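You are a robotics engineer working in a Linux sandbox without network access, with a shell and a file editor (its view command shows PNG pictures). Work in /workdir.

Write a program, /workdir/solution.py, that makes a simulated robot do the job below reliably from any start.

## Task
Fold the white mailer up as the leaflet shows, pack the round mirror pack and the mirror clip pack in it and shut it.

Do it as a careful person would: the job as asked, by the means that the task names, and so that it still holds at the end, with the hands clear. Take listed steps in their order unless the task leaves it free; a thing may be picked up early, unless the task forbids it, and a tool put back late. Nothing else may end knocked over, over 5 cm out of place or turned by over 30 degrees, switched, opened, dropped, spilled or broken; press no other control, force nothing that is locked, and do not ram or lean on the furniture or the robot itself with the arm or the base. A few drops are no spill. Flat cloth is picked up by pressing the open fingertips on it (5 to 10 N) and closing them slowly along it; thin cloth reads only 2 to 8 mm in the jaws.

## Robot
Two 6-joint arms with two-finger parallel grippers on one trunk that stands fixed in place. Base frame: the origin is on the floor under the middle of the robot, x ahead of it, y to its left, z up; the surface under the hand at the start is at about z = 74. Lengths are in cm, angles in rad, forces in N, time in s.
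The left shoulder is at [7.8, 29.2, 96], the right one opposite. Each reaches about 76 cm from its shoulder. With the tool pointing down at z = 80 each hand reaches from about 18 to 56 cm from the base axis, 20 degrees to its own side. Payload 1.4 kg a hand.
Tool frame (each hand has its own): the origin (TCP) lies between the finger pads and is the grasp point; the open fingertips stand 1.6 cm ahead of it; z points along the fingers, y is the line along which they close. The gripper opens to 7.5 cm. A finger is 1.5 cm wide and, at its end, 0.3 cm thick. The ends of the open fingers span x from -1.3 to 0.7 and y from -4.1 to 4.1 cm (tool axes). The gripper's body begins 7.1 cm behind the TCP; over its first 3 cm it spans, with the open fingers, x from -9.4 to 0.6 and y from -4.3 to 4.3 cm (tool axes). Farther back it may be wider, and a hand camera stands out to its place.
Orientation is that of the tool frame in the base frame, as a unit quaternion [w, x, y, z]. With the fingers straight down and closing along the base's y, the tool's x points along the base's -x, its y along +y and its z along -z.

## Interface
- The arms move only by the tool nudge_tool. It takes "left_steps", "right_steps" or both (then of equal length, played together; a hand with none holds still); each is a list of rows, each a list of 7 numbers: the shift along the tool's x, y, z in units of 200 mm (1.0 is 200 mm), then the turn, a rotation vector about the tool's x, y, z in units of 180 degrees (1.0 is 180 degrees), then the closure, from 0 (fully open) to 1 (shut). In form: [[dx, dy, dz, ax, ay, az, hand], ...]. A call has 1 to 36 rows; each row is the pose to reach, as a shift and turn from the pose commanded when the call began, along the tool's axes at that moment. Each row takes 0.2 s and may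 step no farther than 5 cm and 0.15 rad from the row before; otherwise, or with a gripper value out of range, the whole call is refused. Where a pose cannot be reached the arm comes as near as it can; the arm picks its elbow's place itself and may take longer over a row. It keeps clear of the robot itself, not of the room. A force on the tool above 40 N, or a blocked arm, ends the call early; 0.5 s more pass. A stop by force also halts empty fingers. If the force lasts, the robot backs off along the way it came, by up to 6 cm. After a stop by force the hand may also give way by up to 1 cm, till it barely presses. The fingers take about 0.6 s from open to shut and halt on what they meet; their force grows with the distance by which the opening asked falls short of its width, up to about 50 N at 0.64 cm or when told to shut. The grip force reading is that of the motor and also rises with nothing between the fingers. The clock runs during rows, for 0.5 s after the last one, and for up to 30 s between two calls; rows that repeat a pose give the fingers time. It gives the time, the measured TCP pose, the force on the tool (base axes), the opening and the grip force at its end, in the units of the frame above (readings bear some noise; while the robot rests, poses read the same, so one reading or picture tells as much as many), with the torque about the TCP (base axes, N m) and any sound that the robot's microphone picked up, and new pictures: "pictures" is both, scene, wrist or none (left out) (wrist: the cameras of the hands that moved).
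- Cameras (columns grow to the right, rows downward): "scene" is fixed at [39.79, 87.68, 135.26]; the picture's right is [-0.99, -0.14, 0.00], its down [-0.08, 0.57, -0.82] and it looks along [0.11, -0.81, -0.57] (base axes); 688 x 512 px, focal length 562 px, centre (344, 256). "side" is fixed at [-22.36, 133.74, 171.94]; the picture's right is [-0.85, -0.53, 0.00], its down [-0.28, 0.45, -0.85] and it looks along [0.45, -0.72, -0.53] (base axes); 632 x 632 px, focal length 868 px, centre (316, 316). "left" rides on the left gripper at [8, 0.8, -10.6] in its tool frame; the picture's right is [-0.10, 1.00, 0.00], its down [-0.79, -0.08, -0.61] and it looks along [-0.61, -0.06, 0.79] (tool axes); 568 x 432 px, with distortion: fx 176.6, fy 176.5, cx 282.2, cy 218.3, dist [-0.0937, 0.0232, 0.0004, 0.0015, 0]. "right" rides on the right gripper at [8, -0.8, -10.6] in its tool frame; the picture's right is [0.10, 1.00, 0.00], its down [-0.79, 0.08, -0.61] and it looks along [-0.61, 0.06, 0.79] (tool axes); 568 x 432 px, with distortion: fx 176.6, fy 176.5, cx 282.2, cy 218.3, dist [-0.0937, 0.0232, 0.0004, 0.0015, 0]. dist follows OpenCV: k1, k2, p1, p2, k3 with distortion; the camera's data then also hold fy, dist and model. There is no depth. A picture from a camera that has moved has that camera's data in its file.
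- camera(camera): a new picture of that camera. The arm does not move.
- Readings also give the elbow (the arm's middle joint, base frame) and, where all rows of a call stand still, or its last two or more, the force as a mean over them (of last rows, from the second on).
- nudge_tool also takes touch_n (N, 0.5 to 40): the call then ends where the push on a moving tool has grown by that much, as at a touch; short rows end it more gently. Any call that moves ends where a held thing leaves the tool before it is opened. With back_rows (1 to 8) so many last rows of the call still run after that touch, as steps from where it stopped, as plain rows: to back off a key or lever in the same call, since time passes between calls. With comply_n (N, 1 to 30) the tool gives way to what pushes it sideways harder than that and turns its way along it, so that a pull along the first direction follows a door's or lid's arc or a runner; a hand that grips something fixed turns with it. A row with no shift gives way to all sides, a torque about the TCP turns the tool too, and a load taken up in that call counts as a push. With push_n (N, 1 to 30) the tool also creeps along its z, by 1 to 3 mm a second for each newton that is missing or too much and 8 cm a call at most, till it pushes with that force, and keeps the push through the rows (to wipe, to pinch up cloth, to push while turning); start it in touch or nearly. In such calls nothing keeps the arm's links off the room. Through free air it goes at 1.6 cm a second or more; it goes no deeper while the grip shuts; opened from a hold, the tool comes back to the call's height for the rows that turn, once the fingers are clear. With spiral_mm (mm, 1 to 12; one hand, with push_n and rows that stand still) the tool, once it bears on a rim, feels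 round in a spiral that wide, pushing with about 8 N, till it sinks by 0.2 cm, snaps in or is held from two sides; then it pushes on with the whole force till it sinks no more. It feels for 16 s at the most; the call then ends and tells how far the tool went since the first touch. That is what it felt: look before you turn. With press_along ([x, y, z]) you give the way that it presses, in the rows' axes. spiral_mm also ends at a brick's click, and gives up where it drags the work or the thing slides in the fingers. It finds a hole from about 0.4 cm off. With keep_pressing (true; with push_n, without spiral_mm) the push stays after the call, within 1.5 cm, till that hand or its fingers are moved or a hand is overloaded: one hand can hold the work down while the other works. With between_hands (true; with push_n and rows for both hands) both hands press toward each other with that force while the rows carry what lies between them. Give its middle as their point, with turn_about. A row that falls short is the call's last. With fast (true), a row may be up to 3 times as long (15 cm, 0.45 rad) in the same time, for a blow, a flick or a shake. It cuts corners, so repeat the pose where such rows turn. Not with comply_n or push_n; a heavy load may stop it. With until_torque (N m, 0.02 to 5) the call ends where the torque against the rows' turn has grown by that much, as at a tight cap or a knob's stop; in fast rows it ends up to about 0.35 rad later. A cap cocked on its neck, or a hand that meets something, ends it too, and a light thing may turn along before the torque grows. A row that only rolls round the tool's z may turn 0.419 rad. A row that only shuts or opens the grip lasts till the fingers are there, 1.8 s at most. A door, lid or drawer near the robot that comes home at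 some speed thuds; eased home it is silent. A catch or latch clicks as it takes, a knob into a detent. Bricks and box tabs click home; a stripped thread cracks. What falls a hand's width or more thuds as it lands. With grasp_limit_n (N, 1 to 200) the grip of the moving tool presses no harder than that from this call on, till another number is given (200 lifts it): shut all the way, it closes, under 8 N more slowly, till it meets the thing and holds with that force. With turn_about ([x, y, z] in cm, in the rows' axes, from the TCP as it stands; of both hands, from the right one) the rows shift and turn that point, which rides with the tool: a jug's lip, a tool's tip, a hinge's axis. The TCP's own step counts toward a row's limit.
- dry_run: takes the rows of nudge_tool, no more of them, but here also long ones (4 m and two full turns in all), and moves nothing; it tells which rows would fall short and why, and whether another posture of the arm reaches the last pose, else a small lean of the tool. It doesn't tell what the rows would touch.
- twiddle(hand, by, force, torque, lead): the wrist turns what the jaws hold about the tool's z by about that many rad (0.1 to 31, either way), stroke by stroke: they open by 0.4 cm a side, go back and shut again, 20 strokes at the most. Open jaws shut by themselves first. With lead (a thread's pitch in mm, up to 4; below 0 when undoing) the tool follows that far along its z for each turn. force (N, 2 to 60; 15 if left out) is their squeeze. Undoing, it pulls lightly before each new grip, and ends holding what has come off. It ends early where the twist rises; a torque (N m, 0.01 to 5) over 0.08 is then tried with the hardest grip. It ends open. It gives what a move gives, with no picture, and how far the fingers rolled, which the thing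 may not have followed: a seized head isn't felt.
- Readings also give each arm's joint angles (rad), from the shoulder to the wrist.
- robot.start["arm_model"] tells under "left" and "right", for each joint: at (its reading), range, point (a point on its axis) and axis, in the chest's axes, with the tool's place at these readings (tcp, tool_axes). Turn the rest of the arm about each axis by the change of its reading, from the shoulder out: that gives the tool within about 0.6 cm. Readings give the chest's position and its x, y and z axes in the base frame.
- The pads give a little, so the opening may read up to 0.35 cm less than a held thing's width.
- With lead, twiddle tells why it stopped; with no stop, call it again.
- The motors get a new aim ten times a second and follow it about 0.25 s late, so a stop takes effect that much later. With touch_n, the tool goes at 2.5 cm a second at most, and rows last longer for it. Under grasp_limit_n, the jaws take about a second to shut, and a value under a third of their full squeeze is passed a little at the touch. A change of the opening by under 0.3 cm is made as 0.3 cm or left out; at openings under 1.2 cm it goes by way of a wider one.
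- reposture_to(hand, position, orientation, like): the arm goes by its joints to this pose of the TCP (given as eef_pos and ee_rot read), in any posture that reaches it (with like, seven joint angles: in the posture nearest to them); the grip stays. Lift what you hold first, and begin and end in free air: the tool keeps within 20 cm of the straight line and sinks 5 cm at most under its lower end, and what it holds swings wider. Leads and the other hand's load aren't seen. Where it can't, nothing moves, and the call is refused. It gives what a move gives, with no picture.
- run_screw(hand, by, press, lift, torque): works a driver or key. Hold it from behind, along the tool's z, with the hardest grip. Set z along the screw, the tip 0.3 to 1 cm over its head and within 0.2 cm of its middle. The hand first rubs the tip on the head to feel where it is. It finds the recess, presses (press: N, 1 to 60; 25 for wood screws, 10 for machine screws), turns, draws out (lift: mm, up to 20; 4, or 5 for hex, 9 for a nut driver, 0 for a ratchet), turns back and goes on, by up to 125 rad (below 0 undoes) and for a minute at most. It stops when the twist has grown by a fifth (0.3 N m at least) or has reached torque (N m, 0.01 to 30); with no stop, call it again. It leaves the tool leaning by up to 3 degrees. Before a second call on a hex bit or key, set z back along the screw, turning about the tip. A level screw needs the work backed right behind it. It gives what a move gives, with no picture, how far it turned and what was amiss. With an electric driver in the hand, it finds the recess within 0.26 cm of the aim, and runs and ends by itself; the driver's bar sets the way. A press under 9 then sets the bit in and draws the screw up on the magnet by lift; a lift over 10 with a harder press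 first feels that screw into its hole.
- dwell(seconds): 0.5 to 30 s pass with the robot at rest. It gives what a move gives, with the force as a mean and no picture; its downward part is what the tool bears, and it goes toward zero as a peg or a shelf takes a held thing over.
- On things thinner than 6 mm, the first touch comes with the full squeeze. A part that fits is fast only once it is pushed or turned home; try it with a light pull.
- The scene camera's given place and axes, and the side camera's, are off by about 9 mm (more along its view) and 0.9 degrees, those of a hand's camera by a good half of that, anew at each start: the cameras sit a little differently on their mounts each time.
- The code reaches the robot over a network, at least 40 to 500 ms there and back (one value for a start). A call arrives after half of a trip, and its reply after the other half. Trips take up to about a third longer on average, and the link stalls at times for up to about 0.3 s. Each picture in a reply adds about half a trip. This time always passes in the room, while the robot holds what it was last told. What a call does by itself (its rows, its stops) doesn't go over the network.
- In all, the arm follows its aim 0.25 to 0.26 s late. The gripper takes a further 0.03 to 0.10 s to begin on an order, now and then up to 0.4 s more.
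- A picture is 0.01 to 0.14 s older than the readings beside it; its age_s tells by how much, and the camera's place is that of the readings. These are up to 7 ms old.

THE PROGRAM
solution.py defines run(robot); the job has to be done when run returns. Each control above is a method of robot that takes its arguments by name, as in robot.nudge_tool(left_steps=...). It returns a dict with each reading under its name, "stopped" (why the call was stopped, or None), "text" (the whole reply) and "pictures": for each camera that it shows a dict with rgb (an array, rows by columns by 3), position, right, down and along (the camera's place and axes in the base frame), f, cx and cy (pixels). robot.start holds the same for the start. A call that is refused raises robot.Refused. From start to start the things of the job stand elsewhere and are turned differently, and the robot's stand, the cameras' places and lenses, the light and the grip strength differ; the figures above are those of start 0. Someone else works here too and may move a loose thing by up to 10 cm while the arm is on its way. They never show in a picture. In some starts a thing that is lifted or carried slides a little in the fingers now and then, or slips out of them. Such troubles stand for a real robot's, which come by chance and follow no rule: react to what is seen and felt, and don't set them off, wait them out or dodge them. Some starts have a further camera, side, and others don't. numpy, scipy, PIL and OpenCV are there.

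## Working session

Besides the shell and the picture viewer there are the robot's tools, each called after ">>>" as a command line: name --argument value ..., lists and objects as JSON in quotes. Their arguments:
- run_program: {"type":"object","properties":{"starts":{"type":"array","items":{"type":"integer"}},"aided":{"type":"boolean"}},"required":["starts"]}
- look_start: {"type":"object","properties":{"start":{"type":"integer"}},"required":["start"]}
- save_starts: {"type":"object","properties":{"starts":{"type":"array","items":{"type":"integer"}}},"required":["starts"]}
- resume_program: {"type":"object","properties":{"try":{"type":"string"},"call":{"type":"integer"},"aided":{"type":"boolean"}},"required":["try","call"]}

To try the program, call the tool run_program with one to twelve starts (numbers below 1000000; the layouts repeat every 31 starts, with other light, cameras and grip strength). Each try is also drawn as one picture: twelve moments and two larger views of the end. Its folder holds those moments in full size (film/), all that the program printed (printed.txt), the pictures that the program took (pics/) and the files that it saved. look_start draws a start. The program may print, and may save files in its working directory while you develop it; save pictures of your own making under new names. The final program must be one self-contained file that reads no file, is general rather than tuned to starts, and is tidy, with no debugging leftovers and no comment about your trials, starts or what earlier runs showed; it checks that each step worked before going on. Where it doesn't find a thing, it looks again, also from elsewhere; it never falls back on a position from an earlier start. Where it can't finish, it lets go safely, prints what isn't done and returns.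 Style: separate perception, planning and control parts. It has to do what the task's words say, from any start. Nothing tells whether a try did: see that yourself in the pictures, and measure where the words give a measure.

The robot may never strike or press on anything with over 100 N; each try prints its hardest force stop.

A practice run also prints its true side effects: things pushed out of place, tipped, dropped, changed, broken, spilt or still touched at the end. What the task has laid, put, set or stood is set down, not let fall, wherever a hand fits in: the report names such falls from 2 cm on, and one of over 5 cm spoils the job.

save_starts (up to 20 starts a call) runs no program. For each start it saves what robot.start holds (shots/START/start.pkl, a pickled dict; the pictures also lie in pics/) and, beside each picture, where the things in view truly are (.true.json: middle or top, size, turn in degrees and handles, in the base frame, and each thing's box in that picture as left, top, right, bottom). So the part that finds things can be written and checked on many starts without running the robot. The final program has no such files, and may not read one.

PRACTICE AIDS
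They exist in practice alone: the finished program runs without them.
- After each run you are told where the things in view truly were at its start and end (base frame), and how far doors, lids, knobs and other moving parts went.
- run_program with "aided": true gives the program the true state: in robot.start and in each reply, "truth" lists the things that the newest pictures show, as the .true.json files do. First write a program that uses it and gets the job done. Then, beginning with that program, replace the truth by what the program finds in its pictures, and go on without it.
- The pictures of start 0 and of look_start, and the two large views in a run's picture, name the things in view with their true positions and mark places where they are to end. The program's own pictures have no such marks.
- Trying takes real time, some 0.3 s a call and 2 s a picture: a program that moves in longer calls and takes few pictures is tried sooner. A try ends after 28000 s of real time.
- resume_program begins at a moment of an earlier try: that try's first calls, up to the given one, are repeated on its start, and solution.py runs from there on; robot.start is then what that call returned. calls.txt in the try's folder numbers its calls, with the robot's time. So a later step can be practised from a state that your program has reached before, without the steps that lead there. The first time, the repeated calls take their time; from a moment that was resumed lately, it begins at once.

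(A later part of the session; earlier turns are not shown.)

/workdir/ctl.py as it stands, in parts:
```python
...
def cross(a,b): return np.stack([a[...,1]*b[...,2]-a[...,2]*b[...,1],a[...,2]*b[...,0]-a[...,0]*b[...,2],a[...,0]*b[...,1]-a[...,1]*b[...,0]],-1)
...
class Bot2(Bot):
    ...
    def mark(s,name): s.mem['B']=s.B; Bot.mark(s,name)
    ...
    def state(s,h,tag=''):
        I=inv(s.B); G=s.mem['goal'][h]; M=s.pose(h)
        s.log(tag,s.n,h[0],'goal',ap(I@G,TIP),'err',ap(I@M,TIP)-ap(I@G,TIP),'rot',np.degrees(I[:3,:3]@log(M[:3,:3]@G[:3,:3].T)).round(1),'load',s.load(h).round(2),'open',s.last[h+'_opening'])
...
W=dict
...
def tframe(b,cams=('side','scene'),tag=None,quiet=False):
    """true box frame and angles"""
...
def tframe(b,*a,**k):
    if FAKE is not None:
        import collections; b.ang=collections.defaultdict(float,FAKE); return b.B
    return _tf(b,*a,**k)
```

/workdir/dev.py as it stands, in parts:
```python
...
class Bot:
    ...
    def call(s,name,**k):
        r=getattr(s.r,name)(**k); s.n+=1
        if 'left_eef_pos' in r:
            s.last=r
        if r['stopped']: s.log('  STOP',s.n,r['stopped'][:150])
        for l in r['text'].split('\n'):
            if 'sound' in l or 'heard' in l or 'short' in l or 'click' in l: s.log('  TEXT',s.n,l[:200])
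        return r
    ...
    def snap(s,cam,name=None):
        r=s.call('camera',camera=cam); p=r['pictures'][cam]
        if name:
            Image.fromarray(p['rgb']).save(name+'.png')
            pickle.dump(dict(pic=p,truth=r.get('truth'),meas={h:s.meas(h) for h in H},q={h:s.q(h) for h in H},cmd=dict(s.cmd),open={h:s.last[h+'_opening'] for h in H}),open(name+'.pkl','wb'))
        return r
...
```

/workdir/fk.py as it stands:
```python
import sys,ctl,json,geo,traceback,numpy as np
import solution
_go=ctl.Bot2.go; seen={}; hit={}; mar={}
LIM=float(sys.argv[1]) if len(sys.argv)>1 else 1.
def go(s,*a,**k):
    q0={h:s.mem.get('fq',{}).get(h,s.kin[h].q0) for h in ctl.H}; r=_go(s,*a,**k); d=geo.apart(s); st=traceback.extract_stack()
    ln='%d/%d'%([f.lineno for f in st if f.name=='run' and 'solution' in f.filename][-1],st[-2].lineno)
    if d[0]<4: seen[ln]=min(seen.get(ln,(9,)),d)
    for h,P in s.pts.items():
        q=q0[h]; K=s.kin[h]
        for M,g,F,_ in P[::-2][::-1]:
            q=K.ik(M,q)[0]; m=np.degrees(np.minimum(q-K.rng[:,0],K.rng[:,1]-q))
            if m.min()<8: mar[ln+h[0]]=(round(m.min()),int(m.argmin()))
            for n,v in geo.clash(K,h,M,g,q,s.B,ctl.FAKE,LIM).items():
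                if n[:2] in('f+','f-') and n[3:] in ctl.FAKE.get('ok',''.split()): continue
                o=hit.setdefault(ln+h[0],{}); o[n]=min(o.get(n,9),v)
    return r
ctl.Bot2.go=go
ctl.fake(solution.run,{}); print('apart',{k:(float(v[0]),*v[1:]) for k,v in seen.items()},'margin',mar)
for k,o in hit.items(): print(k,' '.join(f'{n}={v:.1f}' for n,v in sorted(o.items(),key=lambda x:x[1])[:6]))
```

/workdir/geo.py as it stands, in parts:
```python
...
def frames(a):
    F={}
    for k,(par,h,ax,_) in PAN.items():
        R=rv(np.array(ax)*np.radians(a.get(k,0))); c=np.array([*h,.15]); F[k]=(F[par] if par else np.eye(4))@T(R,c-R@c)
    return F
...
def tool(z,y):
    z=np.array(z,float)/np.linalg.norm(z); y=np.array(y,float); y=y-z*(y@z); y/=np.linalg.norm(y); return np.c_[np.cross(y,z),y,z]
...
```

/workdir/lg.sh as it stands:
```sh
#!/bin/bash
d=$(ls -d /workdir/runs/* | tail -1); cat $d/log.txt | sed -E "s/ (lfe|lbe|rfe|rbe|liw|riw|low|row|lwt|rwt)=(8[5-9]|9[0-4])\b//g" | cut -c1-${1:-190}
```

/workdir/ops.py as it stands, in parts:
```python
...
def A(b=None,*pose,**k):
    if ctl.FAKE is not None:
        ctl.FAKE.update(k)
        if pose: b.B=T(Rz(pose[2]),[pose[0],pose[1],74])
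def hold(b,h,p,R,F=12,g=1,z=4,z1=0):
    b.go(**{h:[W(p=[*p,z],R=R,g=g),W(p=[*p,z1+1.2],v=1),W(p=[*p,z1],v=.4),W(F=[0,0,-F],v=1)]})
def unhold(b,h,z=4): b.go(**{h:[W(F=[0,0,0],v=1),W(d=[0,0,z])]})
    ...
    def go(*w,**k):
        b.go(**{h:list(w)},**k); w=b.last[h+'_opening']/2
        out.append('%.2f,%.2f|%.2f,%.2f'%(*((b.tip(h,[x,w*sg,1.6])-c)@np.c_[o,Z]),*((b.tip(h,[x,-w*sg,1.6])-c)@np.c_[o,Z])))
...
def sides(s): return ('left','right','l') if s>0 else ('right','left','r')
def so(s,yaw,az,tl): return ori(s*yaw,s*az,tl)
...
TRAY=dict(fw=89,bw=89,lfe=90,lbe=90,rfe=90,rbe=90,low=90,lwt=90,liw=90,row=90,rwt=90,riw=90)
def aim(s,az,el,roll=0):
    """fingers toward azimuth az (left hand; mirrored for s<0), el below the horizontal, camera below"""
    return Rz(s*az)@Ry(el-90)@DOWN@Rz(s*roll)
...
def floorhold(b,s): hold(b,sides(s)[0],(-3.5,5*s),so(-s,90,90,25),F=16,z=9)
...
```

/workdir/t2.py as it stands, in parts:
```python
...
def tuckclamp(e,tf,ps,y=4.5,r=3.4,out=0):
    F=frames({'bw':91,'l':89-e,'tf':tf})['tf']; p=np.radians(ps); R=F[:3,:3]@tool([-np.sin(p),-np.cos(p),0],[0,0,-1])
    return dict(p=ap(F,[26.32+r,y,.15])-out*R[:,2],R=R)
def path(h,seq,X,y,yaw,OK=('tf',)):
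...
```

```bash
cd /workdir; sed -n 176,330p ops.py; cat t2.py t3.py; ls runs | tr '\n' ' '
```

```text
    go({**wp(e0,0,0,3),'v':3},wp(e0,0,0,1))
    for seg in (((e0-10,3),(20,8),(12,14)),((12,30),(12,45)),((15,60),(19,75)),((25,86),(32,96)),((32,105),(32,114)),((24,110),(16,102))):
        go(*[wp(*x) for x in seg]); b.state('left'); tframe(b,('side','left','right'))

def pick(b,h,c,yaw,w,tilt=0):
    """base-frame grasp; yaw of the tool"""
    B=b.B; b.B=T(p=[0,0,74]); R=Rz(yaw)@Ry(tilt)@DOWN; go=lambda *w,**k: b.go(**{h:list(w)},**k); pt=np.array([-.6,0,.9]); p=np.array([*c[:2],1.1])
    go(W(pt=pt,p=p+9*Z,R=R,g=0),W(pt=pt,p=p+2*Z,v=1.5),W(pt=pt,p=p,v=.6)); b.state(h); go(W(g=1),hold=8,grasp_limit_n=25); b.state(h); go(W(d=2*Z,v=1),W(d=9*Z)); b.B=B
def place(b,h,c,yaw,w,tilt=0):
    R=Rz(yaw)@Ry(tilt)@DOWN; go=lambda *w,**k: b.go(**{h:list(w)},**k); pt=np.array([-.6,0,.9]); p=np.array([*c[:2],1.4])
    go(W(pt=pt,p=p+10*Z,R=R),W(pt=pt,p=p+1.5*Z,v=1.5),W(pt=pt,p=p,F=-2*Z,v=.4)); b.state(h); go(W(g=1-(w+1.2)/7.5),hold=3); go(W(d=10*Z,v=2))
def wingclamp(s,l,t,el=25,out=0,off=0):
    n='llw' if s>0 else 'rlw'; F=frames({'bw':89,'l':l,n:t})[n]; e=np.radians(el); R=F[:3,:3]@tool([-np.sin(e),-s*np.cos(e),0],[0,0,-s])
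    return dict(p=ap(F,[20.3,s*11.6,.15+off])-out*R[:,2],R=R)
def wingturn(b,s,top=102):
    h,o,n=sides(s); l0=b.ang.get('l',-30); t0=b.ang.get(n+'lw',0); go=lambda *w,**k: b.go(**{h:list(w)},**k); l1=-3
    x=wingclamp(s,l0,t0); R=Ry(np.clip(-l0+1,-10,10))@aim(s,-76+.7*t0,25); z=R[:,2]; p=x['p']
    go(W(p=p-8*z+[-5,0,3],R=aim(s,-60,40),g=.3),W(p=p-7*z,R=R),W(p=p,v=1.2)); b.state(h)
    go(W(**wingclamp(s,-10,22),g=.75,v=1)); go(W(g=1),hold=6,grasp_limit_n=12); b.state(h); tframe(b,('side',h,o))
    go(*[W(**wingclamp(s,l1,t),M=[0,0,s*.001*t],v=1.5) for t in np.linspace(35,top,5)]); b.state(h); tframe(b,('side',h,o)); b.call('dwell',seconds=4)
    go(*[W(**wingclamp(s,l1,t),v=2) for t in (90,75,60)]); go(W(g=.55),hold=2); go(W(**wingclamp(s,l1,60,out=6)))
def wingop(b,s,top=172,dwell=15):
    h,o,n=sides(s); l=b.ang.get('l',-8); t0=b.ang.get(n+'lw',55); go=lambda *w,**k: b.go(**{h:list(w)},**k)
    def wp(t,f=1,**k):
        x=wingfold(s,l,t,**k); F=f*np.interp(t,[50,70,110,140,170],[.3,1.2,2.2,1.5,0])*np.array([0,-s,0])
        return W(**{**x,'p':x['p']+.08*F},F=F,v=1)
    go({**wp(t0,0,out=6),'v':3},wp(t0,0,out=1.2),grasp_limit_n=20)
    for seg in ((t0+10,80,95),(115,135),(155,top)):
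        go(*[wp(t) for t in seg]); b.state(h); tframe(b,('side',h,o))
    b.call('dwell',seconds=dwell)
    go(*[wp(t,0) for t in (150,130,110,95)]); go(wp(90,0,out=6))
def floorhold(b,s): hold(b,sides(s)[0],(-3.5,5*s),so(-s,90,90,25),F=16,z=9)
def tow(b,X,y,yaw,h='right'):
    s=1 if h=='left' else -1; R=so(s,-90,-90,12); p=np.array([-6.5,4.5*s,4.]); go=lambda *w,**k: b.go(**{h:list(w)},**k)
    go(W(p=p+8*Z,R=R,g=.45),W(p=p,v=1.5)); go(W(g=1),hold=6,grasp_limit_n=20); b.state(h)
    b.B=T(Rz(yaw),[X,y,74]); go(W(p=p+.1*Z,R=R,v=1)); b.state(h); go(W(g=.45),hold=2); go(W(d=8*Z))
def frontstop(b,y=2.5):
    R=aim(-1,0,50); p=np.array([-7.25,y,2.5]); b.go(right=[W(p=p+[-2,0,6],R=R,g=0),W(p=p+[-1.5,0,0]),W(p=p,v=1)])
def backstop(b,y=-5):
    R=aim(-1,-84,42); p=touch('right','bw',{'bw':90},(9.5,y),R); b.go(right=[W(p=[-4,-20,8],R=aim(-1,-50,50),g=1),W(p=p+[2,-14,3],R=R),W(p=p+[2,0,0]),W(p=p+[.1,0,0],v=1)])
def swing(b,e1=20):
    e0=91-b.ang.get('l',0)
    def wp(e,f=1):
        u=np.interp(e,[30,95],[1,0]); R=aim(1,-83+20*u,22+30*u); p,F=lidpt('left',e,0,(23.5,5.3-2*u),R,'l'); Fv=f*F['l'][:3,2]*np.interp(e,[20,e0-15,e0],[1.3,.6,0]); return W(p=p+.08*Fv,R=R,g=1,F=Fv,v=1.2)
    x=wp(e0+6); b.go(left=[{**x,'p':x['p']+[-1,7,1],'v':3},x]); frontstop(b)
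    b.go(left=[wp(e) for e in np.linspace(e0-5,52,5)]); b.state('left'); tframe(b,('side','left','right'))
    b.go(right=[W(d=[-1.5,0,0]),W(d=[-1,-14,5],R=aim(-1,-30,60))])
    b.go(left=[wp(e) for e in np.linspace(44,e1,4)]); b.state('left'); tframe(b,('side','left','right')); b.call('dwell',seconds=10)
    b.go(left=[wp(e,0) for e in (32,44,56,66)]+[W(d=[0,3,4])])
def frontstop(b,y=3.5):
    R=aim(-1,-42,45); p=touch('right','fw',{'fw':90},(-9.8,y),R); b.go(right=[W(p=p+[-2,-2,6],R=R,g=1),W(p=p+[-1.5,0,0]),W(p=p,v=1)])
def tuckpath(b,y=0,r=4.2,dbg=True):
    e0=89-b.ang['l']; t0=b.ang.get('tf',0); go=lambda *w,**k: b.go(left=list(w),**k)
    def wp(e,tf,f=1,off=0):
        R=Ry(-np.interp(tf-e,[-45,0,80],[0,8,32]))@ori(-90,-90,18); p,Fr=lidpt('left',e,tf,(26.32+r,y),R); c=[ap(Fr['l'],[13.37,0,.15]),ap(Fr['l'],[26.32,0,.15])]
        J=np.array([[-(p-x)[2],(p-x)[0]] for x in c])/100; M=f*.003*np.array([np.clip(.6*(e0-e)+4,0,32),.42*tf+7*(tf>5)])
        fx,fz=np.linalg.solve(J.T@J+np.eye(2)*1e-4,J.T@-M); F=np.array([-fx,0,-fz])
        if e<12: F=f*(1.2+tf/60)*Fr['tf'][:3,2]
        return W(p=p+.08*F-off*Fr['tf'][:3,2],R=R,g=1,F=F,v=.8)
    go({**wp(e0+12,t0,0),'v':3})
    for seg in ([(e,t0+4) for e in np.linspace(e0,5,6)],((4,20),(5,40)),((6,58),(9,74)),((17,84),(25,92),(33,98)),((33,106),(33,115)),((27,113),(20,107))):
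        w=[wp(*x) for x in seg]; go(*w)
        if dbg: b.log(seg[-1],w[-1]['F']); b.state('left'); tframe(b,('side','left','right'))
def backstop(b,F=15):
    R=Ry(14)@ori(90,90,20); G=gripper('right',1); P=np.vstack([G['f+'],G['f-']]); Q=ap(at([0,0,0],R),P); x=6.8+.15-Q[Q[:,2]<7.2,0].min()
    b.go(right=[W(p=[x+2.5,0,3],R=R,g=1),W(p=[x,0,1.2],v=1),W(p=[x,0,0],v=.4),W(F=-F*Z,v=1)]); b.log('x',x); b.state('right')
def tuckpath(b,y=0,r=4.9,dbg=True):
    e0=89-b.ang['l']; t0=b.ang.get('tf',0); go=lambda *w,**k: b.go(left=list(w),**k); add=np.zeros(3)
    def wp(e,tf,f=1,off=0):
        R=Ry(-np.interp(tf-e,[-45,0,70],[0,15,45]))@ori(-90,-90,22); p,Fr=lidpt('left',e,tf,(26.32+r,y),R); c=[ap(Fr['l'],[13.37,0,.15]),ap(Fr['l'],[26.32,0,.15])]
        J=np.array([[-(p-x)[2],(p-x)[0]] for x in c])/100; M=f*np.array([.007*max(e0-e,0),np.interp(tf,[0,15,120],[.04,.14,.42])])
        fx,fz=np.linalg.solve(J.T@J+np.eye(2)*1e-5,J.T@M); F=np.array([fx,0,fz])
        if e<12 or tf<30: F=M[1]/(r-.5)*100*Fr['tf'][:3,2]
        return W(p=p+.08*F-off*Fr['tf'][:3,2],R=R,g=1,F=F+add,v=.8)
    go({**wp(e0+12,t0,0),'v':3})
    for seg in ([(e,t0+1) for e in np.linspace(e0,4,6)],((3,15),(3,30)),((4,45),(5,58)),((7,68),(10,76)),((17,85),(25,93),(33,99)),((33,108),(33,118)),((27,114),(20,108))):
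        w=[wp(*x) for x in seg]; go(*w); b.log(seg[-1],w[-1]['F']); b.state('left'); tframe(b,('side','left','right'))
        add+=np.clip(1.5*(w[-1]['p']-b.tip('left'))*[1,1,0],-1.5,1.5)
    b.state('right')
def tow(b,X,y,yaw):
    R=ori(-90,-90,10); p=np.array([-6.5,1.,4.]); go=lambda *w,**k: b.go(left=list(w),**k); B0=b.B
    go(W(p=p+8*Z,R=R,g=.45),W(p=p,v=1.5)); go(W(g=1),hold=6,grasp_limit_n=20); b.state('left')
    b.B=T(Rz(yaw),[X,y,74]); go(W(p=p+.1*Z,R=R,v=1)); b.state('left'); go(W(g=.45),hold=2); go(W(d=8*Z))
def poke(back,el): return Rz(180*back)@aim(1,0,el)
def swing(b,e1=3):
    e0=89-b.ang['l']
    def wp(e,f=1):
        R=Rz(15)@poke(1,np.interp(e,[0,110],[72,16])); p,F=lidpt('left',e,0,(23,0),R,'l'); Fv=f*F['l'][:3,2]*np.interp(e,[0,e0-15,e0],[3.5,1.3,0]); return W(p=p+.08*Fv,R=R,g=1,F=Fv,v=1.2)
    x=wp(e0+10); R=poke(0,38); p=touch('right','fw',{'fw':90},(-10.5,0),R,0)
    b.go(left=[W(p=[-6,1,22],R=Rz(-90)@Ry(-10)@Rx(-20)@DOWN),W(p=[0,0,29],R=Rz(15)@poke(1,48)),W(p=[16,0,29],R=Rz(15)@poke(1,30)),{**x,'p':x['p']+[4,0,3],'v':3},x])
    b.go(right=[W(p=p+[-5,0,4],R=R,g=0),W(p=p+[-1.5,0,0]),W(p=p,v=1)])
    b.go(left=[wp(e) for e in np.linspace(e0,55,6)]); b.state('left'); tframe(b,('side','left','right'))
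    b.go(right=W(d=[-9,0,3]))
    b.go(left=[wp(e) for e in np.linspace(46,e1,5)]); b.state('left'); tframe(b,('side','left','right')); b.call('dwell',seconds=10)
    b.go(left=[wp(e,0) for e in (15,28,41,54)]+[W(p=[12,0,13],R=poke(1,45))])
def backstop(b):
    R=poke(1,36); p=touch('left','bw',{'bw':90},(11,0),R,0); b.go(left=[W(p=p+[3,0,1],R=R,g=0),W(p=p,v=1)]); b.state('left'); return p
def tuckpath(b,pb,y=0,r=4.9,dbg=True):
    e0=89-b.ang['l']; t0=b.ang.get('tf',0); add=np.zeros(3)
    def wp(e,tf,f=1,off=0):
        R=Ry(-np.interp(tf-e,[-45,0,70],[0,15,45]))@Rz(-90)@Ry(-8)@DOWN; p,Fr=lidpt('right',e,tf,(26.32+r,y),R); c=[ap(Fr['l'],[13.37,0,.15]),ap(Fr['l'],[26.32,0,.15])]
        J=np.array([[-(p-x)[2],(p-x)[0]] for x in c])/100; M=f*np.array([.007*max(e0-e,0),np.interp(tf,[0,15,120],[.04,.14,.42])])
        fx,fz=np.linalg.solve(J.T@J+np.eye(2)*1e-5,J.T@M); F=np.array([fx,0,fz])
        if e<12 or tf<30: F=M[1]/(r-.5)*100*Fr['tf'][:3,2]
        return W(p=p+.05*F-off*Fr['tf'][:3,2],R=R,g=1,F=F+add,v=.8)
    b.go(right=[W(p=[-16,0,18],R=poke(0,70),g=1),{**wp(e0+12,t0,0),'v':3}])
    for seg in ([(e,t0+1) for e in np.linspace(e0,4,6)],((3,15),(3,30)),((4,45),(5,58)),((7,68),(10,76)),((17,85),(25,93),(33,99)),((33,108),(33,118)),((27,114),(20,108))):
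        w=[wp(*x) for x in seg]; b.go(right=w,left=[W(p=pb-.03*Fx,F=-Fx) for Fx in [np.array([max(x['F'][0]-.5,0),0,0]) for x in w]]); b.log(seg[-1],w[-1]['F']); b.state('right'); b.state('left'); tframe(b,('side','left','right'))
        add+=np.clip(1.5*(w[-1]['p']-b.tip('right')+b.tip('left')-pb)*[1,0,0],-1.5,1.5)
def tuckpath(b,pb,y=0,r=5.2,dbg=True):
    e0=89-b.ang['l']; t0=b.ang.get('tf',0); add=np.zeros(3)
    def wp(e,tf,f=1):
        R=Ry(-np.interp(tf-e,[-45,0,70],[0,15,48]))@Rz(-90)@Ry(-8)@DOWN; p,Fr=lidpt('right',e,tf,(26.32+r,y),R); c=[ap(Fr['l'],[13.37,0,.15]),ap(Fr['l'],[26.32,0,.15])]
        J=np.array([[-(p-x)[2],(p-x)[0]] for x in c])/100; M=f*np.array([.007*max(e0-e,0),np.interp(tf,[0,15,120],[.04,.2,.45])])
        fx,fz=np.linalg.solve(J.T@J+np.eye(2)*1e-5,J.T@M); F=np.array([fx,0,fz])
        if tf<35: F=M[1]/(r-.5)*100*Fr['tf'][:3,2]
        F=F+add; return W(p=p+.05*F,R=R,g=1,F=F,v=.8)
    b.go(right=[W(p=[-16,0,18],R=poke(0,70),g=1),{**wp(e0+12,t0,0),'v':3}]); b.go(right=[wp(e,t0+1) for e in np.linspace(e0,4,6)])
    for e,tf in ((3,15),(3,30),(5,42),(8,55),(12,68),(18,82),(25,93),(33,100),(33,110),(33,118),(27,114),(20,108)):
        for k in range(3):
            x=wp(e,tf); Fx=np.array([max(x['F'][0]-.5,0),0,0]); b.go(right=x,left=W(p=pb-.03*Fx,F=-Fx))
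            err=(x['p']-b.tip('right')+(b.tip('left')-pb+.03*Fx)*[1,0,0])*[1,0,1]; add+=np.clip(2*err,-1.2,1.2)
            if np.linalg.norm(err)<.35: break
        tframe(b,('side','right'),quiet=True); b.log(e,tf,k,x['F'],err,b.tip('left')-pb,'->',round(91-b.ang['l']),round(b.ang['tf']))
def tuckpath(b,pb,y=0,r=5.2,dbg=True):
    e0=89-b.ang['l']; t0=b.ang.get('tf',0); add=0
    def wp(e,tf,f=1):
        R=Ry(-np.interp(tf-e,[-45,0,70],[0,10,50]))@Rz(-90)@Ry(-8)@DOWN; p,Fr=lidpt('right',e,tf,(26.32+np.interp(tf,[0,60],[r,r-.4]),y),R); N=Fr['tf'][:3,2]
        F=Ry(-np.interp(tf,[10,40,70,110],[0,12,12,3]))@N*f*(np.interp(tf,[0,3,15,120],[1,1,4.5,9.5])+add); return W(p=p+.05*F,R=R,g=1,F=F,v=.8),N
    b.go(right=[W(p=[-16,0,18],R=poke(0,70),g=1),{**wp(e0+12,t0,0)[0],'v':3}]); b.go(right=[wp(e,t0+1)[0] for e in np.linspace(e0,3,6)])
    for e,tf in ((1,15),(1,32),(2,45),(3.5,58),(6,70),(9,79),(15,86),(24,95),(33,103),(33,111),(33,118),(27,114),(20,108)):
        for k in range(3):
            x,N=wp(e,tf); Fx=np.array([max(x['F'][0]-.5,0),0,0]); b.go(right=x,left=W(p=pb-.03*Fx,F=-Fx))
            err=(x['p']-b.tip('right')+(b.tip('left')-pb+.03*Fx)*[1,0,0])*[1,0,1]; add=np.clip(add+np.clip(3*err@N,-1.2,1.2),-3,5)
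            if abs(err@N)<.25: break
        tframe(b,('side','right'),quiet=True); b.log(e,tf,k,x['F'],err,b.tip('left')-pb,'->',round(89-b.ang['l']),round(b.ang['tf']))
        if abs(err@N)>1.5 or np.linalg.norm(err)>2.5: break
def statics(e,tf,p,Ml,Mt):
    Fr=frames({'bw':91,'l':89-e,'tf':tf}); c=[ap(Fr['l'],[13.37,0,.15]),ap(Fr['l'],[26.32,0,.15])]
    J=np.array([[-(p-x)[2],(p-x)[0]] for x in c])/100; fx,fz=np.linalg.solve(J.T@J+np.eye(2)*1e-6,J.T@[Ml,Mt]); return np.array([fx,0,fz])
def squeeze(b,w,pb,**k):
    Fs=[np.array([max(x['F'][0]-.5,0),0,0]) for x in w]; b.go(right=w,left=[W(p=pb-.05*F,F=-F) for F in Fs],**k)
    tframe(b,('side','right'),quiet=True); b.log(w[-1]['F'],w[-1]['p']-b.tip('right',w[-1].get('pt',TIP)),b.tip('left')-pb,'->',round(89-b.ang['l']),round(b.ang['tf']))
def tuckedge(b,pb,top=140,h=1.8):
    e0=89-b.ang['l']; t0=b.ang.get('tf',0)
    def wp(e,tf,f=1):
        R=Ry(-np.interp(tf-e,[-35,0,30,60,100],[-27,-22,2,15,40]))@Rz(-90)@Ry(-np.interp(tf-e,[-35,30],[32,15]))@DOWN; Fr=frames({'bw':91,'l':89-e,'tf':tf}); p=ap(Fr['tf'],[32.5,0,0]); Mt=np.interp(tf,[0,3,15,120],[.04,.04,.2,.42])
        F=Fr['tf'][:3,2] if tf<5 else Mt/.058*Ry(-25)@Fr['tf'][:3,2] if e<3 else statics(e,tf,p,.005*(e0-e),Mt)
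        return W(pt=[-.3,np.sign(R[0,1])*(.3+.264*h),1.6-h],p=p+.08*f*F,R=R,g=1,F=f*F,v=1)
    b.go(right=[W(p=[-16,0,20],R=poke(0,80),g=1),{**wp(e0+12,t0,0),'v':3}]); squeeze(b,[wp(e,t0+1) for e in np.linspace(e0,3,6)],pb)
    for seg in (((1,15),(1,30)),((8,45),),((17,62),),((28,80),),((40,98),),((46,114),),((46,128),(46,top))): b.log(seg[-1]); squeeze(b,[wp(*x) for x in seg],pb)
    b.call('dwell',seconds=20); b.snap('side','t')
    squeeze(b,[wp(46,120,.5),wp(44,100,.15),wp(42,80,0),wp(42,60,0)],pb); b.go(right=W(d=[-3,0,1]))
from ops import *
def tuckclamp(e,tf,ps,y=4.5,r=3.4,out=0):
    F=frames({'bw':91,'l':89-e,'tf':tf})['tf']; p=np.radians(ps); R=F[:3,:3]@tool([-np.sin(p),-np.cos(p),0],[0,0,-1])
    return dict(p=ap(F,[26.32+r,y,.15])-out*R[:,2],R=R)
def path(h,seq,X,y,yaw,OK=('tf',)):
    K=arms()[h]; B=T(Rz(yaw),[X,y,74]); q=None; mm=99; cl={}; ex=0
    for i,(w,a) in enumerate(seq):
        G=B@at(w['p'],w['R'],w.get('pt',TIP)); q,e=ikbest(h,G) if q is None else K.ik(G,q,true=False,n=60)
        if e>.1: return f'NO{i}'
        m=np.degrees(np.minimum(q-K.rng[:,0],K.rng[:,1]-q)); _,J,_=K.chain(q); ex=max(ex,np.linalg.norm(J[3]-J[1]))
        if m.min()<mm: mm=m.min(); j=(m.argmin(),i)
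        for k,v in clash(K,h,G,w.get('g',1),q,B,a,1.).items():
            if not(k[0]=='f' and k[3:] in OK): cl[k]=min(cl.get(k,9),v)
    return f'{mm:.0f}@{j[0]}/{j[1]} e{ex:.0f}'+''.join(f' {k}={v:.1f}' for k,v in cl.items())
if __name__=='__main__':
  print(tuckclamp(100,0,45)['R'].round(2))
  for ps in (30,45,60):
    for X,y,yaw in ((36,0,0),(36,-5,0),(36,0,20),(36,-5,20),(36,-5,40),(40,0,20),(40,-5,40),(40,0,40)):
      seq=[(tuckclamp(e,tf,ps,y=np.interp(ps,[30,60],[3,5.5])),dict(TRAY,l=89-e,tf=tf,llw=97,rlw=97)) for e,tf in ((105,0),(100,25),(100,50),(104,75),(108,100),(110,120),(112,138))]
      print(ps,X,y,yaw,path('left',seq,X,y,yaw))
from t2 import *
for ps in (15,30,45):
  for X,y,yaw in ((36,0,0),(36,0,20),(40,0,20),(36,0,40),(40,-5,40),(36,5,20),(40,5,40)):
    o=[]
    for ee in (112,125,138):
      seq=[(tuckclamp(e,tf,ps,y=np.interp(ps,[30,60],[3,5.5])),dict(TRAY,l=89-e,tf=tf,llw=97,rlw=97)) for e,tf in ((105,0),(100,25),(100,50),(104,75),(ee*.3+104*.7,100),(ee*.7+104*.3,120),(ee,138))]
      o.append(path('left',seq,X,y,yaw))
    print(ps,X,y,yaw,o)
K=arms()['left']; B=T(Rz(20),[36,0,74]); q=None
for e,tf in ((105,0),(100,25),(100,50),(104,75),(108,100),(110,120),(112,138)):
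    w=tuckclamp(e,tf,45); G=B@at(w['p'],w['R']); q,er=ikbest('left',G) if q is None else K.ik(G,q,true=False,n=60); print(np.degrees(q).round(),round(er,1))
print(np.degrees(K.rng).round().T)
003_start15 004_start15 005_start15 006_start22 006_start25 007_start5 008_start30 009_start1 010_start1 011_start1 012_start1 013_start1 014_start1 015_start1 016_start1 017_start1 018_start1 019_start1 020_start1 021_start1 022_start1 023_start1 024_start1 025_start1 026_start1 027_start1 028_start1 029_start1 030_start1 031_start1 032_start1 033_start1 033_start7 034_start1 035_start1 036_start1 037_start1 038_start1 039_start1 040_start1 041_start1 042_start1 043_start1 044_start1 045_start1 046_start1 047_start1 048_start1 049_start1 050_start1 051_start1 052_start1 053_start1 054_start1 055_start1 056_start1 057_start1 058_start1 059_start1 060_start1 061_start1 062_start1 
```

View /workdir/start0/pics/000_scene.png

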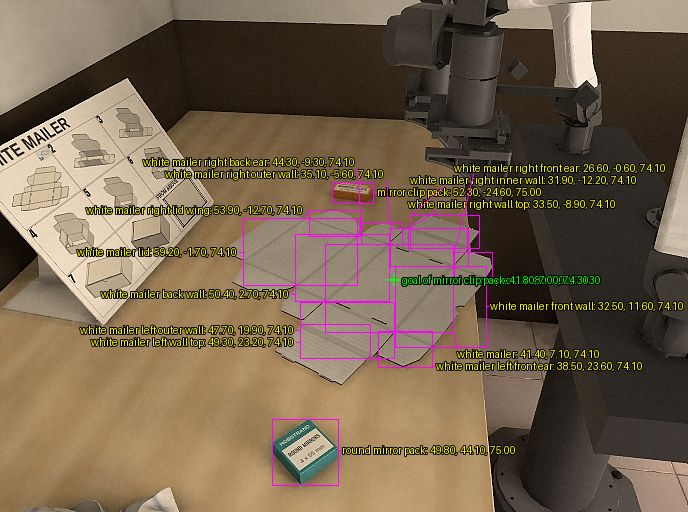

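```bash
cd /workdir; cat > t3.py <<'E'
from t2 import *
for ps in (25,35,45):
  for X,y,yaw in ((40,0,0),(44,0,0),(40,-6,0),(44,-6,0),(40,0,-15),(40,-6,-15),(44,0,-15),(40,-6,15)):
    o=[]
    for ee,top in ((118,110),(128,125)):
      seq=[(tuckclamp(e,tf,ps,y=np.interp(ps,[25,45],[3,4.5])),dict(TRAY,l=89-e,tf=tf,llw=93,rlw=93)) for e,tf in ((100,0),(95,25),(97,50),(104,75),(ee*.5+104*.5,top*.5+38),(ee,top))]
      o.append(path('left',seq,X,y,yaw))
    print(ps,X,y,yaw,o)
E
python3 t3.py
```

```text
25 40 0 0 ['13@3/5 e46 f-:llw=0.0 f+:llw=0.5', '7@3/5 e46 f-:llw=0.0 f+:llw=0.0 body:llw=0.6']
25 44 0 0 ['19@3/5 e50 f-:llw=0.0 f+:llw=0.5', '13@3/5 e50 f-:llw=0.0 f+:llw=0.0 body:llw=0.6']
25 40 -6 0 ['16@3/5 e47 f-:llw=0.0 f+:llw=0.5', '11@3/5 e47 f-:llw=0.0 f+:llw=0.0 body:llw=0.6']
25 44 -6 0 ['22@3/5 e50 f-:llw=0.0 f+:llw=0.5', '17@3/5 e50 f-:llw=0.0 f+:llw=0.0 body:llw=0.6']
25 40 0 -15 ['NO0', 'NO0']
25 40 -6 -15 ['NO0', 'NO0']
25 44 0 -15 ['NO0', 'NO0']
25 40 -6 15 ['10@3/5 e40 f-:llw=0.0 f+:llw=0.5', '4@3/5 e40 f-:llw=0.0 f+:llw=0.0 body:llw=0.6']
35 40 0 0 ['12@3/5 e49 f-:llw=0.0 f+:llw=0.7', '4@3/5 e49 f-:llw=0.0 f+:llw=0.0']
35 44 0 0 ['NO0', 'NO0']
35 40 -6 0 ['16@3/5 e50 f-:llw=0.0 f+:llw=0.7', '9@3/5 e50 f-:llw=0.0 f+:llw=0.0']
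35 44 -6 0 ['NO0', 'NO0']
35 40 0 -15 ['NO0', 'NO0']
35 40 -6 -15 ['NO0', 'NO0']
35 44 0 -15 ['NO0', 'NO0']
35 40 -6 15 ['12@3/5 e43 f-:llw=0.0 f+:llw=0.7', '4@3/5 e43 f-:llw=0.0 f+:llw=0.0']
45 40 0 0 ['NO0', 'NO0']
45 44 0 0 ['NO0', 'NO0']
45 40 -6 0 ['NO0', 'NO0']
45 44 -6 0 ['NO0', 'NO0']
45 40 0 -15 ['NO0', 'NO0']
45 40 -6 -15 ['NO0', 'NO0']
45 44 0 -15 ['NO0', 'NO0']
45 40 -6 15 ['15@3/5 e47 f-:llw=0.6', '6@3/5 e47 f+:llw=0.4 f-:llw=0.0']
```

```bash
cd /workdir; cat > t3.py <<'E'
from t2 import *
for ps,yy,r in ((20,6,3.8),(30,6,3.8),(30,5.5,4.2),(40,5.5,3.8)):
  for X,y,yaw in ((42.5,3.3,-4.8),(40,0,0),(38,0,0),(38,0,10),(40,0,15)):
    o=[]
    for ee,top in ((100,85),(104,95)):
      seq=[(tuckclamp(e,tf,ps,y=yy,r=r),dict(TRAY,l=89-e,tf=tf,llw=95,rlw=95)) for e,tf in ((104,0),(95,25),(95,50),(98,70),(ee,top))]
      o.append(path('left',seq,X,y,yaw))
    print(ps,yy,r,'|',X,y,yaw,o)
E
python3 t3.py; cat runs/054_start1/log.txt | tail -5 | cut -c1-200;  cat runs/055_start1/log.txt | tail -5 | cut -c1-200
```

```text
20 6 3.8 | 42.5 3.3 -4.8 ['NO0', 'NO0']
20 6 3.8 | 40 0 0 ['18@4/0 e48', '12@3/4 e48 f-:llw=0.5']
20 6 3.8 | 38 0 0 ['18@4/0 e46', '10@3/4 e46 f-:llw=0.5']
20 6 3.8 | 38 0 10 ['12@3/4 e39', '3@3/4 e39 f-:llw=0.5']
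20 6 3.8 | 40 0 15 ['12@3/4 e38', '4@3/4 e38 f-:llw=0.5']
30 6 3.8 | 42.5 3.3 -4.8 ['NO0', 'NO0']
30 6 3.8 | 40 0 0 ['8@3/0 e50', '8@3/0 e50 f-:llw=0.6']
30 6 3.8 | 38 0 0 ['16@3/0 e48', '9@3/4 e48 f-:llw=0.6']
30 6 3.8 | 38 0 10 ['16@2/4 e43', '5@3/4 e43 f-:llw=0.6']
30 6 3.8 | 40 0 15 ['17@3/4 e42', '6@3/4 e42 f-:llw=0.6']
30 5.5 4.2 | 42.5 3.3 -4.8 ['NO0', 'NO0']
30 5.5 4.2 | 40 0 0 ['8@3/0 e50', '8@3/0 e50 f-:llw=0.6']
30 5.5 4.2 | 38 0 0 ['16@3/0 e49', '9@3/4 e49 f-:llw=0.6']
30 5.5 4.2 | 38 0 10 ['16@2/4 e43', '5@3/4 e43 f-:llw=0.6']
30 5.5 4.2 | 40 0 15 ['17@3/4 e43', '6@3/4 e43 f-:llw=0.6']
40 5.5 3.8 | 42.5 3.3 -4.8 ['NO0', 'NO0']
40 5.5 3.8 | 40 0 0 ['NO0', 'NO0']
40 5.5 3.8 | 38 0 0 ['1@3/0 e51', '1@3/0 e51 f-:llw=0.8']
40 5.5 3.8 | 38 0 10 ['18@2/4 e46', '8@3/4 e46 f-:llw=0.8']
40 5.5 3.8 | 40 0 15 ['20@2/4 e46', '9@3/4 e46 f-:llw=0.8']
 541 l goal [ 8.73  5.7  13.6 ] err [ 1.02  1.5  -0.04] rot [ 1.3 -0.6  2.5] load [-0.71 -4.71 -1.07  0.12 -0.11  0.07] open 2.03
T 544 [42.4  3.4] -3.5 bw=90 fw=90 liw=89 llw=154 lwt=90 l=-20 rbe=90 rfe=90 riw=94 row=90 rwt=86
T 551 [42.5  3.3] -4.8 bw=90 fw=90 liw=89 llw=98 low=90 lwt=90 l=-17 rbe=90 rfe=90 riw=94 rlw=96 row=90 rwt=86
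MARK m15 call 552
MARK end call 552
 567 l goal [-2.35  6.   11.35] err [-0.71  0.2  -0.57] rot [ 0.6  1.7 -0.1] load [-0.11  0.11  0.21 -0.02 -0.03  0.02] open 0.0
T 570 [37.3 -1. ] -0.8 bw=91 lfe=90 liw=89 llw=98 low=90 lwt=90 l=-12 rfe=90 riw=94 rlw=96 row=90 rwt=86
T 574 [37.3 -1. ] -0.8 bw=91 liw=89 llw=97 low=90 lwt=90 l=-12 rfe=90 riw=94 rlw=96 row=90 rwt=86
MARK m17 call 577
MARK end call 577
```

```bash
cd /workdir; cat >> ops.py <<'E'
def tuckclamp(e,tf,ps=22,y=6,r=3.8,out=0):
    F=frames({'bw':91,'l':89-e,'tf':tf})['tf']; p=np.radians(ps); R=F[:3,:3]@tool([-np.sin(p),-np.cos(p),0],[0,0,-1])
    return dict(p=ap(F,[26.32+r,y,.15])-out*R[:,2],R=R)
def tuckturn(b,top=92):
    e0=89-b.ang['l']; go=lambda *w,**k: b.go(left=list(w),**k)
    x=tuckclamp(e0,0,out=7); go(W(p=x['p']+[-7,0,0],R=aim(1,-60,35),g=.2),W(**x),W(**tuckclamp(e0,0),v=1.2)); b.state('left')
    go(W(g=.75,v=1)); go(W(g=1),hold=6,grasp_limit_n=40); b.state('left'); tframe(b,('side','left','right'))
    def wp(e,tf,f=1):
        Mt=f*np.interp(tf,[0,15,120],[.04,.18,.42]); F=-Mt/.13*frames({'bw':91,'l':89-e})['l'][:3,2]*(1-.0*tf); x=tuckclamp(e,tf)
        p=x['p']; c=ap(frames({'bw':91,'l':89-e})['l'],[26.32,0,.15]); M=np.array([0,-Mt,0])-np.cross(p-c,F)/100
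        return W(**x,F=F,M=M*[0,1,0],v=1.3)
    for seg in (((97,20),(96,45)),((98,70),(102,top))):
        go(*[wp(*x) for x in seg]); b.state('left'); tframe(b,('side','left','right'))
    b.call('dwell',seconds=20)
    go(wp(100,75,.4),wp(100,56,0)); go(W(g=.5),hold=2); go(W(**tuckclamp(100,56,out=7)))
def tow(b,X,y,yaw):
    R=ori(-90,-90,10); p=np.array([-6.5,1.,4.]); go=lambda *w,**k: b.go(left=list(w),**k); B0=b.B
    go(W(p=p+8*Z,R=R,g=.45),W(p=p,v=1.5)); go(W(g=1),hold=6,grasp_limit_n=20); b.state('left')
    b.B=T(Rz(yaw),[X,y,74]); go(W(p=p+.1*Z,R=R,v=1)); b.state('left'); go(W(g=.45),hold=2); go(W(d=8*Z))
E
cat > solution.py <<'E'
import sys; sys.path.insert(0,'/workdir')
from ops import *
ALL=('side','left','right')
@guard
def run(robot):
    b=Bot2(robot,'/workdir/runs/055_start1/m16.pkl'); b.dry=False; A(**TRAY,l=-15,tf=0,llw=96,rlw=98,ok=['l','tf','fw']); b.B=tframe(b,ALL); b.ang['l']=-15
    tow(b,38.5,0,3); b.go(left=W(p=[-2,20,14],R=aim(1,-50,50))); b.B=tframe(b,ALL); floorhold(b,-1); b.B=tframe(b,ALL); b.ang.setdefault('l',-15)
    tuckturn(b); b.B=tframe(b,ALL); unhold(b,'right',10); b.go(right=W(p=[-6,-24,14],R=ori(30,45,10))); b.B=tframe(b,ALL); b.snap('side','c'); b.mark('m20')
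E
python3 fk.py; grep -n "m16\|m17" -B3 runs/058_start1/log.txt | cut -c1-150; head -3 runs/058_start1/log.txt; ls runs/058_start1
```

```text
fake ok
apart {} margin {'8/333l': (5, 3)}
7/23r f+:riw=0.7 f-:riw=0.7 body:fw=0.7 f+:rwt=0.7 f-:rwt=0.7 body:riw=0.8
8/333l f-:llw=0.7
8/24r f+:riw=0.7 f-:riw=0.7 body:fw=0.7 f+:rwt=0.7 f-:rwt=0.7 body:riw=0.8
2- 568 l goal [-6.5  1.   4. ] err [-0.14 -0.   -0.09] rot [ 0.3 -0.2  0.2] load [ 1.16  0.6   0.67 -0.11  0.33 -0.09] open 0.28
3- 569 l goal [-6.5  1.   4.1] err [0.12 0.16 0.15] rot [ 0.4 -0.3 -1.1] load [-0.21  0.14 -0.79 -0.1   0.03  0.17] open 0.28
4-T 574 [37.2 -0.3] 88.3 bw=90 fw=90 lfe=90 liw=89 llw=97 low=90 lwt=90 l=-17 rfe=90 riw=94 rlw=96 rwt=86
5:MARK m17 call 574
T 564 [42.5  3.3] -4.8 bw=90 lfe=90 liw=89 llw=97 low=90 lwt=90 l=-17 rfe=90 riw=94 rlw=96 row=90 rwt=86
 568 l goal [-6.5  1.   4. ] err [-0.14 -0.   -0.09] rot [ 0.3 -0.2  0.2] load [ 1.16  0.6   0.67 -0.11  0.33 -0.09] open 0.28
 569 l goal [-6.5  1.   4.1] err [0.12 0.16 0.15] rot [ 0.4 -0.3 -1.1] load [-0.21  0.14 -0.79 -0.1   0.03  0.17] open 0.28
calls.txt
end.pkl
film
film.png
log.txt
m17.pkl
pics
printed.txt
solution.py
```

>>> resume_program --try "055_start1" --call 561 --aided true

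```text
start 1: the program ran to its end; ended at 922 s after 16 calls; force stops 0; side effects: mailer is still touched; picture: runs/063_start1/film.png
truly, at the start (base frame, cm): white mailer middle [41.9, 0.4, 74.1], turned -102.0 degrees; round mirror pack middle [47.3, 37.3, 75.0], turned 138.0 degrees; white mailer inside top [42.3, 0.3, 74.3], turned -102.0 degrees; mirror clip pack middle [47.7, -33.3, 75.0], turned -54.0 degrees; white mailer right front ear middle [29.4, -10.8, 74.1], turned to -0.0 degrees (shut 90.0, open 0.0); white mailer left front ear middle [35.0, 15.6, 74.1], turned to -0.0 degrees (shut 90.0, open 0.0); white mailer right outer wall middle [38.9, -13.5, 74.1], turned to 0.0 degrees (shut 90.0, open 0.0); white mailer right wall top middle [38.1, -17.1, 74.1], turned to 0.0 degrees (shut 90.0, open 0.0); white mailer left wall top middle [45.6, 17.9, 74.1], turned to 0.0 degrees (shut 90.0, open 0.0); white mailer left outer wall middle [44.8, 14.3, 74.1], turned to 0.0 degrees (shut 90.0, open 0.0); white mailer right inner wall middle [37.4, -20.7, 74.1], turned to 0.0 degrees (shut 90.0, open 0.0); white mailer left inner wall middle [46.3, 21.4, 74.1], turned to 0.0 degrees (shut 90.0, open 0.0); white mailer front wall middle [32.1, 2.4, 74.1], turned to 0.0 degrees (shut 90.0, open 0.0); white mailer right back ear middle [48.7, -14.9, 74.1], turned to 0.0 degrees (shut 90.0, open 0.0); white mailer left back ear middle [54.3, 11.5, 74.1], turned to 0.0 degrees (shut 90.0, open 0.0); white mailer back wall middle [51.7, -1.7, 74.1], turned to -0.0 degrees (shut 90.0, open 0.0)
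truly, at the end (base frame, cm): white mailer middle [38.6, 0.2, 74.1], turned -87.0 degrees; round mirror pack middle [38.5, 4.5, 75.3], turned 92.0 degrees; white mailer inside top [39.0, 0.3, 74.3], turned -87.0 degrees; mirror clip pack middle [38.7, -3.7, 75.3], turned 91.0 degrees; white mailer right inner wall middle [39.0, -9.9, 77.6], turned to 93.9 degrees (shut 90.0, open 0.0); white mailer right outer wall middle [39.1, -10.6, 77.5], turned to 89.6 degrees (shut 90.0, open 0.0); white mailer front wall middle [31.9, -0.1, 77.5], turned to 89.8 degrees (shut 90.0, open 0.0); white mailer right wall top middle [39.0, -10.3, 80.9], turned to 85.5 degrees (shut 90.0, open 0.0); white mailer back wall middle [45.2, 0.5, 77.5], turned to 90.5 degrees (shut 90.0, open 0.0); white mailer left wall top middle [38.1, 10.7, 80.9], turned to 90.2 degrees (shut 90.0, open 0.0); white mailer left lid wing middle [44.3, 9.9, 87.9], turned to 97.2 degrees (shut 90.0, open 0.0); white mailer right lid wing middle [45.1, -8.9, 87.9], turned to 96.1 degrees (shut 90.0, open 0.0); white mailer left outer wall middle [38.1, 11.1, 77.5], turned to 89.6 degrees (shut 90.0, open 0.0); white mailer left inner wall middle [38.1, 10.4, 77.5], turned to 89.2 degrees (shut 90.0, open 0.0); white mailer lid middle [47.1, 0.6, 87.1], turned to -17.5 degrees (shut 90.0, open 0.0); white mailer tuck flap middle [49.8, 0.7, 96.1], turned to 0.1 degrees (shut 90.0, open 0.0)
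truly, parts that move: white mailer right front ear turns from 90 (shut) to 0 (open) degrees: -0 at the start, -0 to 89.6 on the way, 89.6 at the end; white mailer left front ear turns from 90 (shut) to 0 (open) degrees: -0 at the start, -0 to 89.6 on the way, 89.6 at the end; white mailer right outer wall turns from 90 (shut) to 0 (open) degrees: 0 at the start, 0 to 89.6 on the way, 89.6 at the end; white mailer right wall top turns from 90 (shut) to 0 (open) degrees: 0 at the start, 0 to 85.5 on the way, 85.5 at the end; white mailer left wall top turns from 90 (shut) to 0 (open) degrees: 0 at the start, 0 to 90.3 on the way, 90.2 at the end; white mailer left outer wall turns from 90 (shut) to 0 (open) degrees: 0 at the start, 0 to 89.6 on the way, 89.6 at the end; white mailer right inner wall turns from 90 (shut) to 0 (open) degrees: 0 at the start, 0 to 93.9 on the way, 93.9 at the end; white mailer left inner wall turns from 90 (shut) to 0 (open) degrees: 0 at the start, 0 to 89.2 on the way, 89.2 at the end
unreachable [8, 334, 333, 86]
```

```bash
cd /workdir; ./lg.sh 170
```

```text
T 564 [42.5  3.3] -4.8 bw=90 llw=97 l=-17 rlw=96
 566 l goal [-6.5  1.   4. ] err [-0.19 -0.04 -0.26] rot [ 0.4 -0.1  0.1] load [ 1.16  1.1   1.49 -0.2   0.35 -0.1 ] open 0.24
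 567 l goal [-6.5  1.   4.1] err [-0.11  0.18 -0.15] rot [ 0.3  0.1 -0.3] load [ 0.39 -0.44  0.81  0.11  0.13  0.04] open 0.24
T 573 [38.6  0.2] 2.6 bw=90 llw=97 l=-18 rlw=96
T 577 [38.6  0.2] 2.6 bw=90 fw=90 llw=97 l=-18 rlw=96
UNREACHABLE left [12.03 12.49 25.44] [ 0.04  0.87  0.78  1.5   0.38 -1.39] 2.7876381740336176
MARK end call 577
```

```bash
cd /workdir; cat > t3.py <<'E'
from t2 import *
for ps in (10,20,30):
  for X,y,yaw in ((40,0,8),(42,0,8),(42,0,15),(44,0,15),(42,-4,12),(44,-4,20)):
    o=[]
    for e0 in (107,122):
      seq=[(tuckclamp(e,tf,ps,y=6,r=3.8,out=out),dict(TRAY,l=89-e,tf=tf,llw=95,rlw=95)) for e,tf,out in ((e0,0,7),(e0,0,0),(97,25,0),(95,50,0),(98,70,0),(102,92,0),(100,56,0),(100,56,7))]
      o.append(path('left',seq,X,y,yaw))
    print(ps,'|',X,y,yaw,o)
E
python3 t3.py
```

```text
10 | 40 0 8 ['8@3/5 e43 f-:llw=0.5', '6@4/0 e50 f-:llw=0.5']
10 | 42 0 8 ['8@4/0 e44 f-:llw=0.5', 'NO0']
10 | 42 0 15 ['6@3/5 e38 f-:llw=0.5', '6@3/5 e44 f-:llw=0.5']
10 | 44 0 15 ['9@3/5 e40 f-:llw=0.5', '8@4/0 e46 f-:llw=0.5']
10 | 42 -4 12 ['9@3/5 e38 f-:llw=0.5', '9@4/0 e44 f-:llw=0.5']
10 | 44 -4 20 ['8@3/5 e36 f-:llw=0.5', '8@3/5 e40 f-:llw=0.5']
20 | 40 0 8 ['8@3/5 e47 f-:llw=0.7', 'NO0']
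20 | 42 0 8 ['11@3/5 e49 f-:llw=0.7', 'NO0']
20 | 42 0 15 ['8@3/5 e43 f-:llw=0.7', '5@3/0 e51 f-:llw=0.7']
20 | 44 0 15 ['10@3/5 e45 f-:llw=0.7', 'NO0']
20 | 42 -4 12 ['11@3/5 e44 f-:llw=0.7', '9@3/0 e51 f-:llw=0.7']
20 | 44 -4 20 ['10@3/5 e40 f-:llw=0.7', '10@3/5 e47 f-:llw=0.7']
30 | 40 0 8 ['NO0', 'NO0']
30 | 42 0 8 ['NO0', 'NO0']
30 | 42 0 15 ['10@3/5 e48 f-:llw=0.9', 'NO0']
30 | 44 0 15 ['12@3/5 e49 f-:llw=0.9', 'NO0']
30 | 42 -4 12 ['13@3/5 e49 f-:llw=0.9', 'NO0']
30 | 44 -4 20 ['13@3/5 e45 f-:llw=0.9', 'NO0']
```

```bash
cd /workdir; sed -i 's/def tuckclamp(e,tf,ps=22/def tuckclamp(e,tf,ps=18/; s/(((97,20),(96,45)),((98,70),(102,top)))/(((99,20),(99,45)),((103,70),(109,top)))/; s/go(wp(100,75,.4),wp(100,56,0)); go(W(g=.5),hold=2); go(W(\*\*tuckclamp(100,56,out=7)))/go(wp(106,75,.4),wp(104,56,0)); go(W(g=.5),hold=2); go(W(**tuckclamp(104,56,out=7)))/' ops.py; sed -i 's/tow(b,38.5,0,3)/tow(b,43,-2,16)/' solution.py; python3 fk.py
```

```text
fake ok
apart {'7/345': (2.3, 'link', 'body')} margin {}
7/23r link:rlw=-1.4 f+:riw=0.7 f-:riw=0.7 body:fw=0.7 f+:rwt=0.7 f-:rwt=0.7
8/333l f-:llw=0.6
8/24r link:rlw=-1.4 f+:riw=0.7 f-:riw=0.7 body:fw=0.7 f-:rwt=0.7 f+:rwt=0.7
```

```bash
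cd /workdir; sed -i 's/^    tow(b,43,-2,16);/    b.go(right=W(p=[-8,-30,12],R=ori(30,45,10))); tow(b,43,-2,16);/' solution.py; cat >> ops.py <<'E'
def floorhold(b,s): hold(b,sides(s)[0],(-3.5,4*s),so(-s,90,72,25),F=16,z=9)
E
python3 fk.py
```

```text
fake ok
apart {} margin {}
7/23r body:fw=0.5
8/333l f-:llw=0.6
8/24r body:fw=0.5
```

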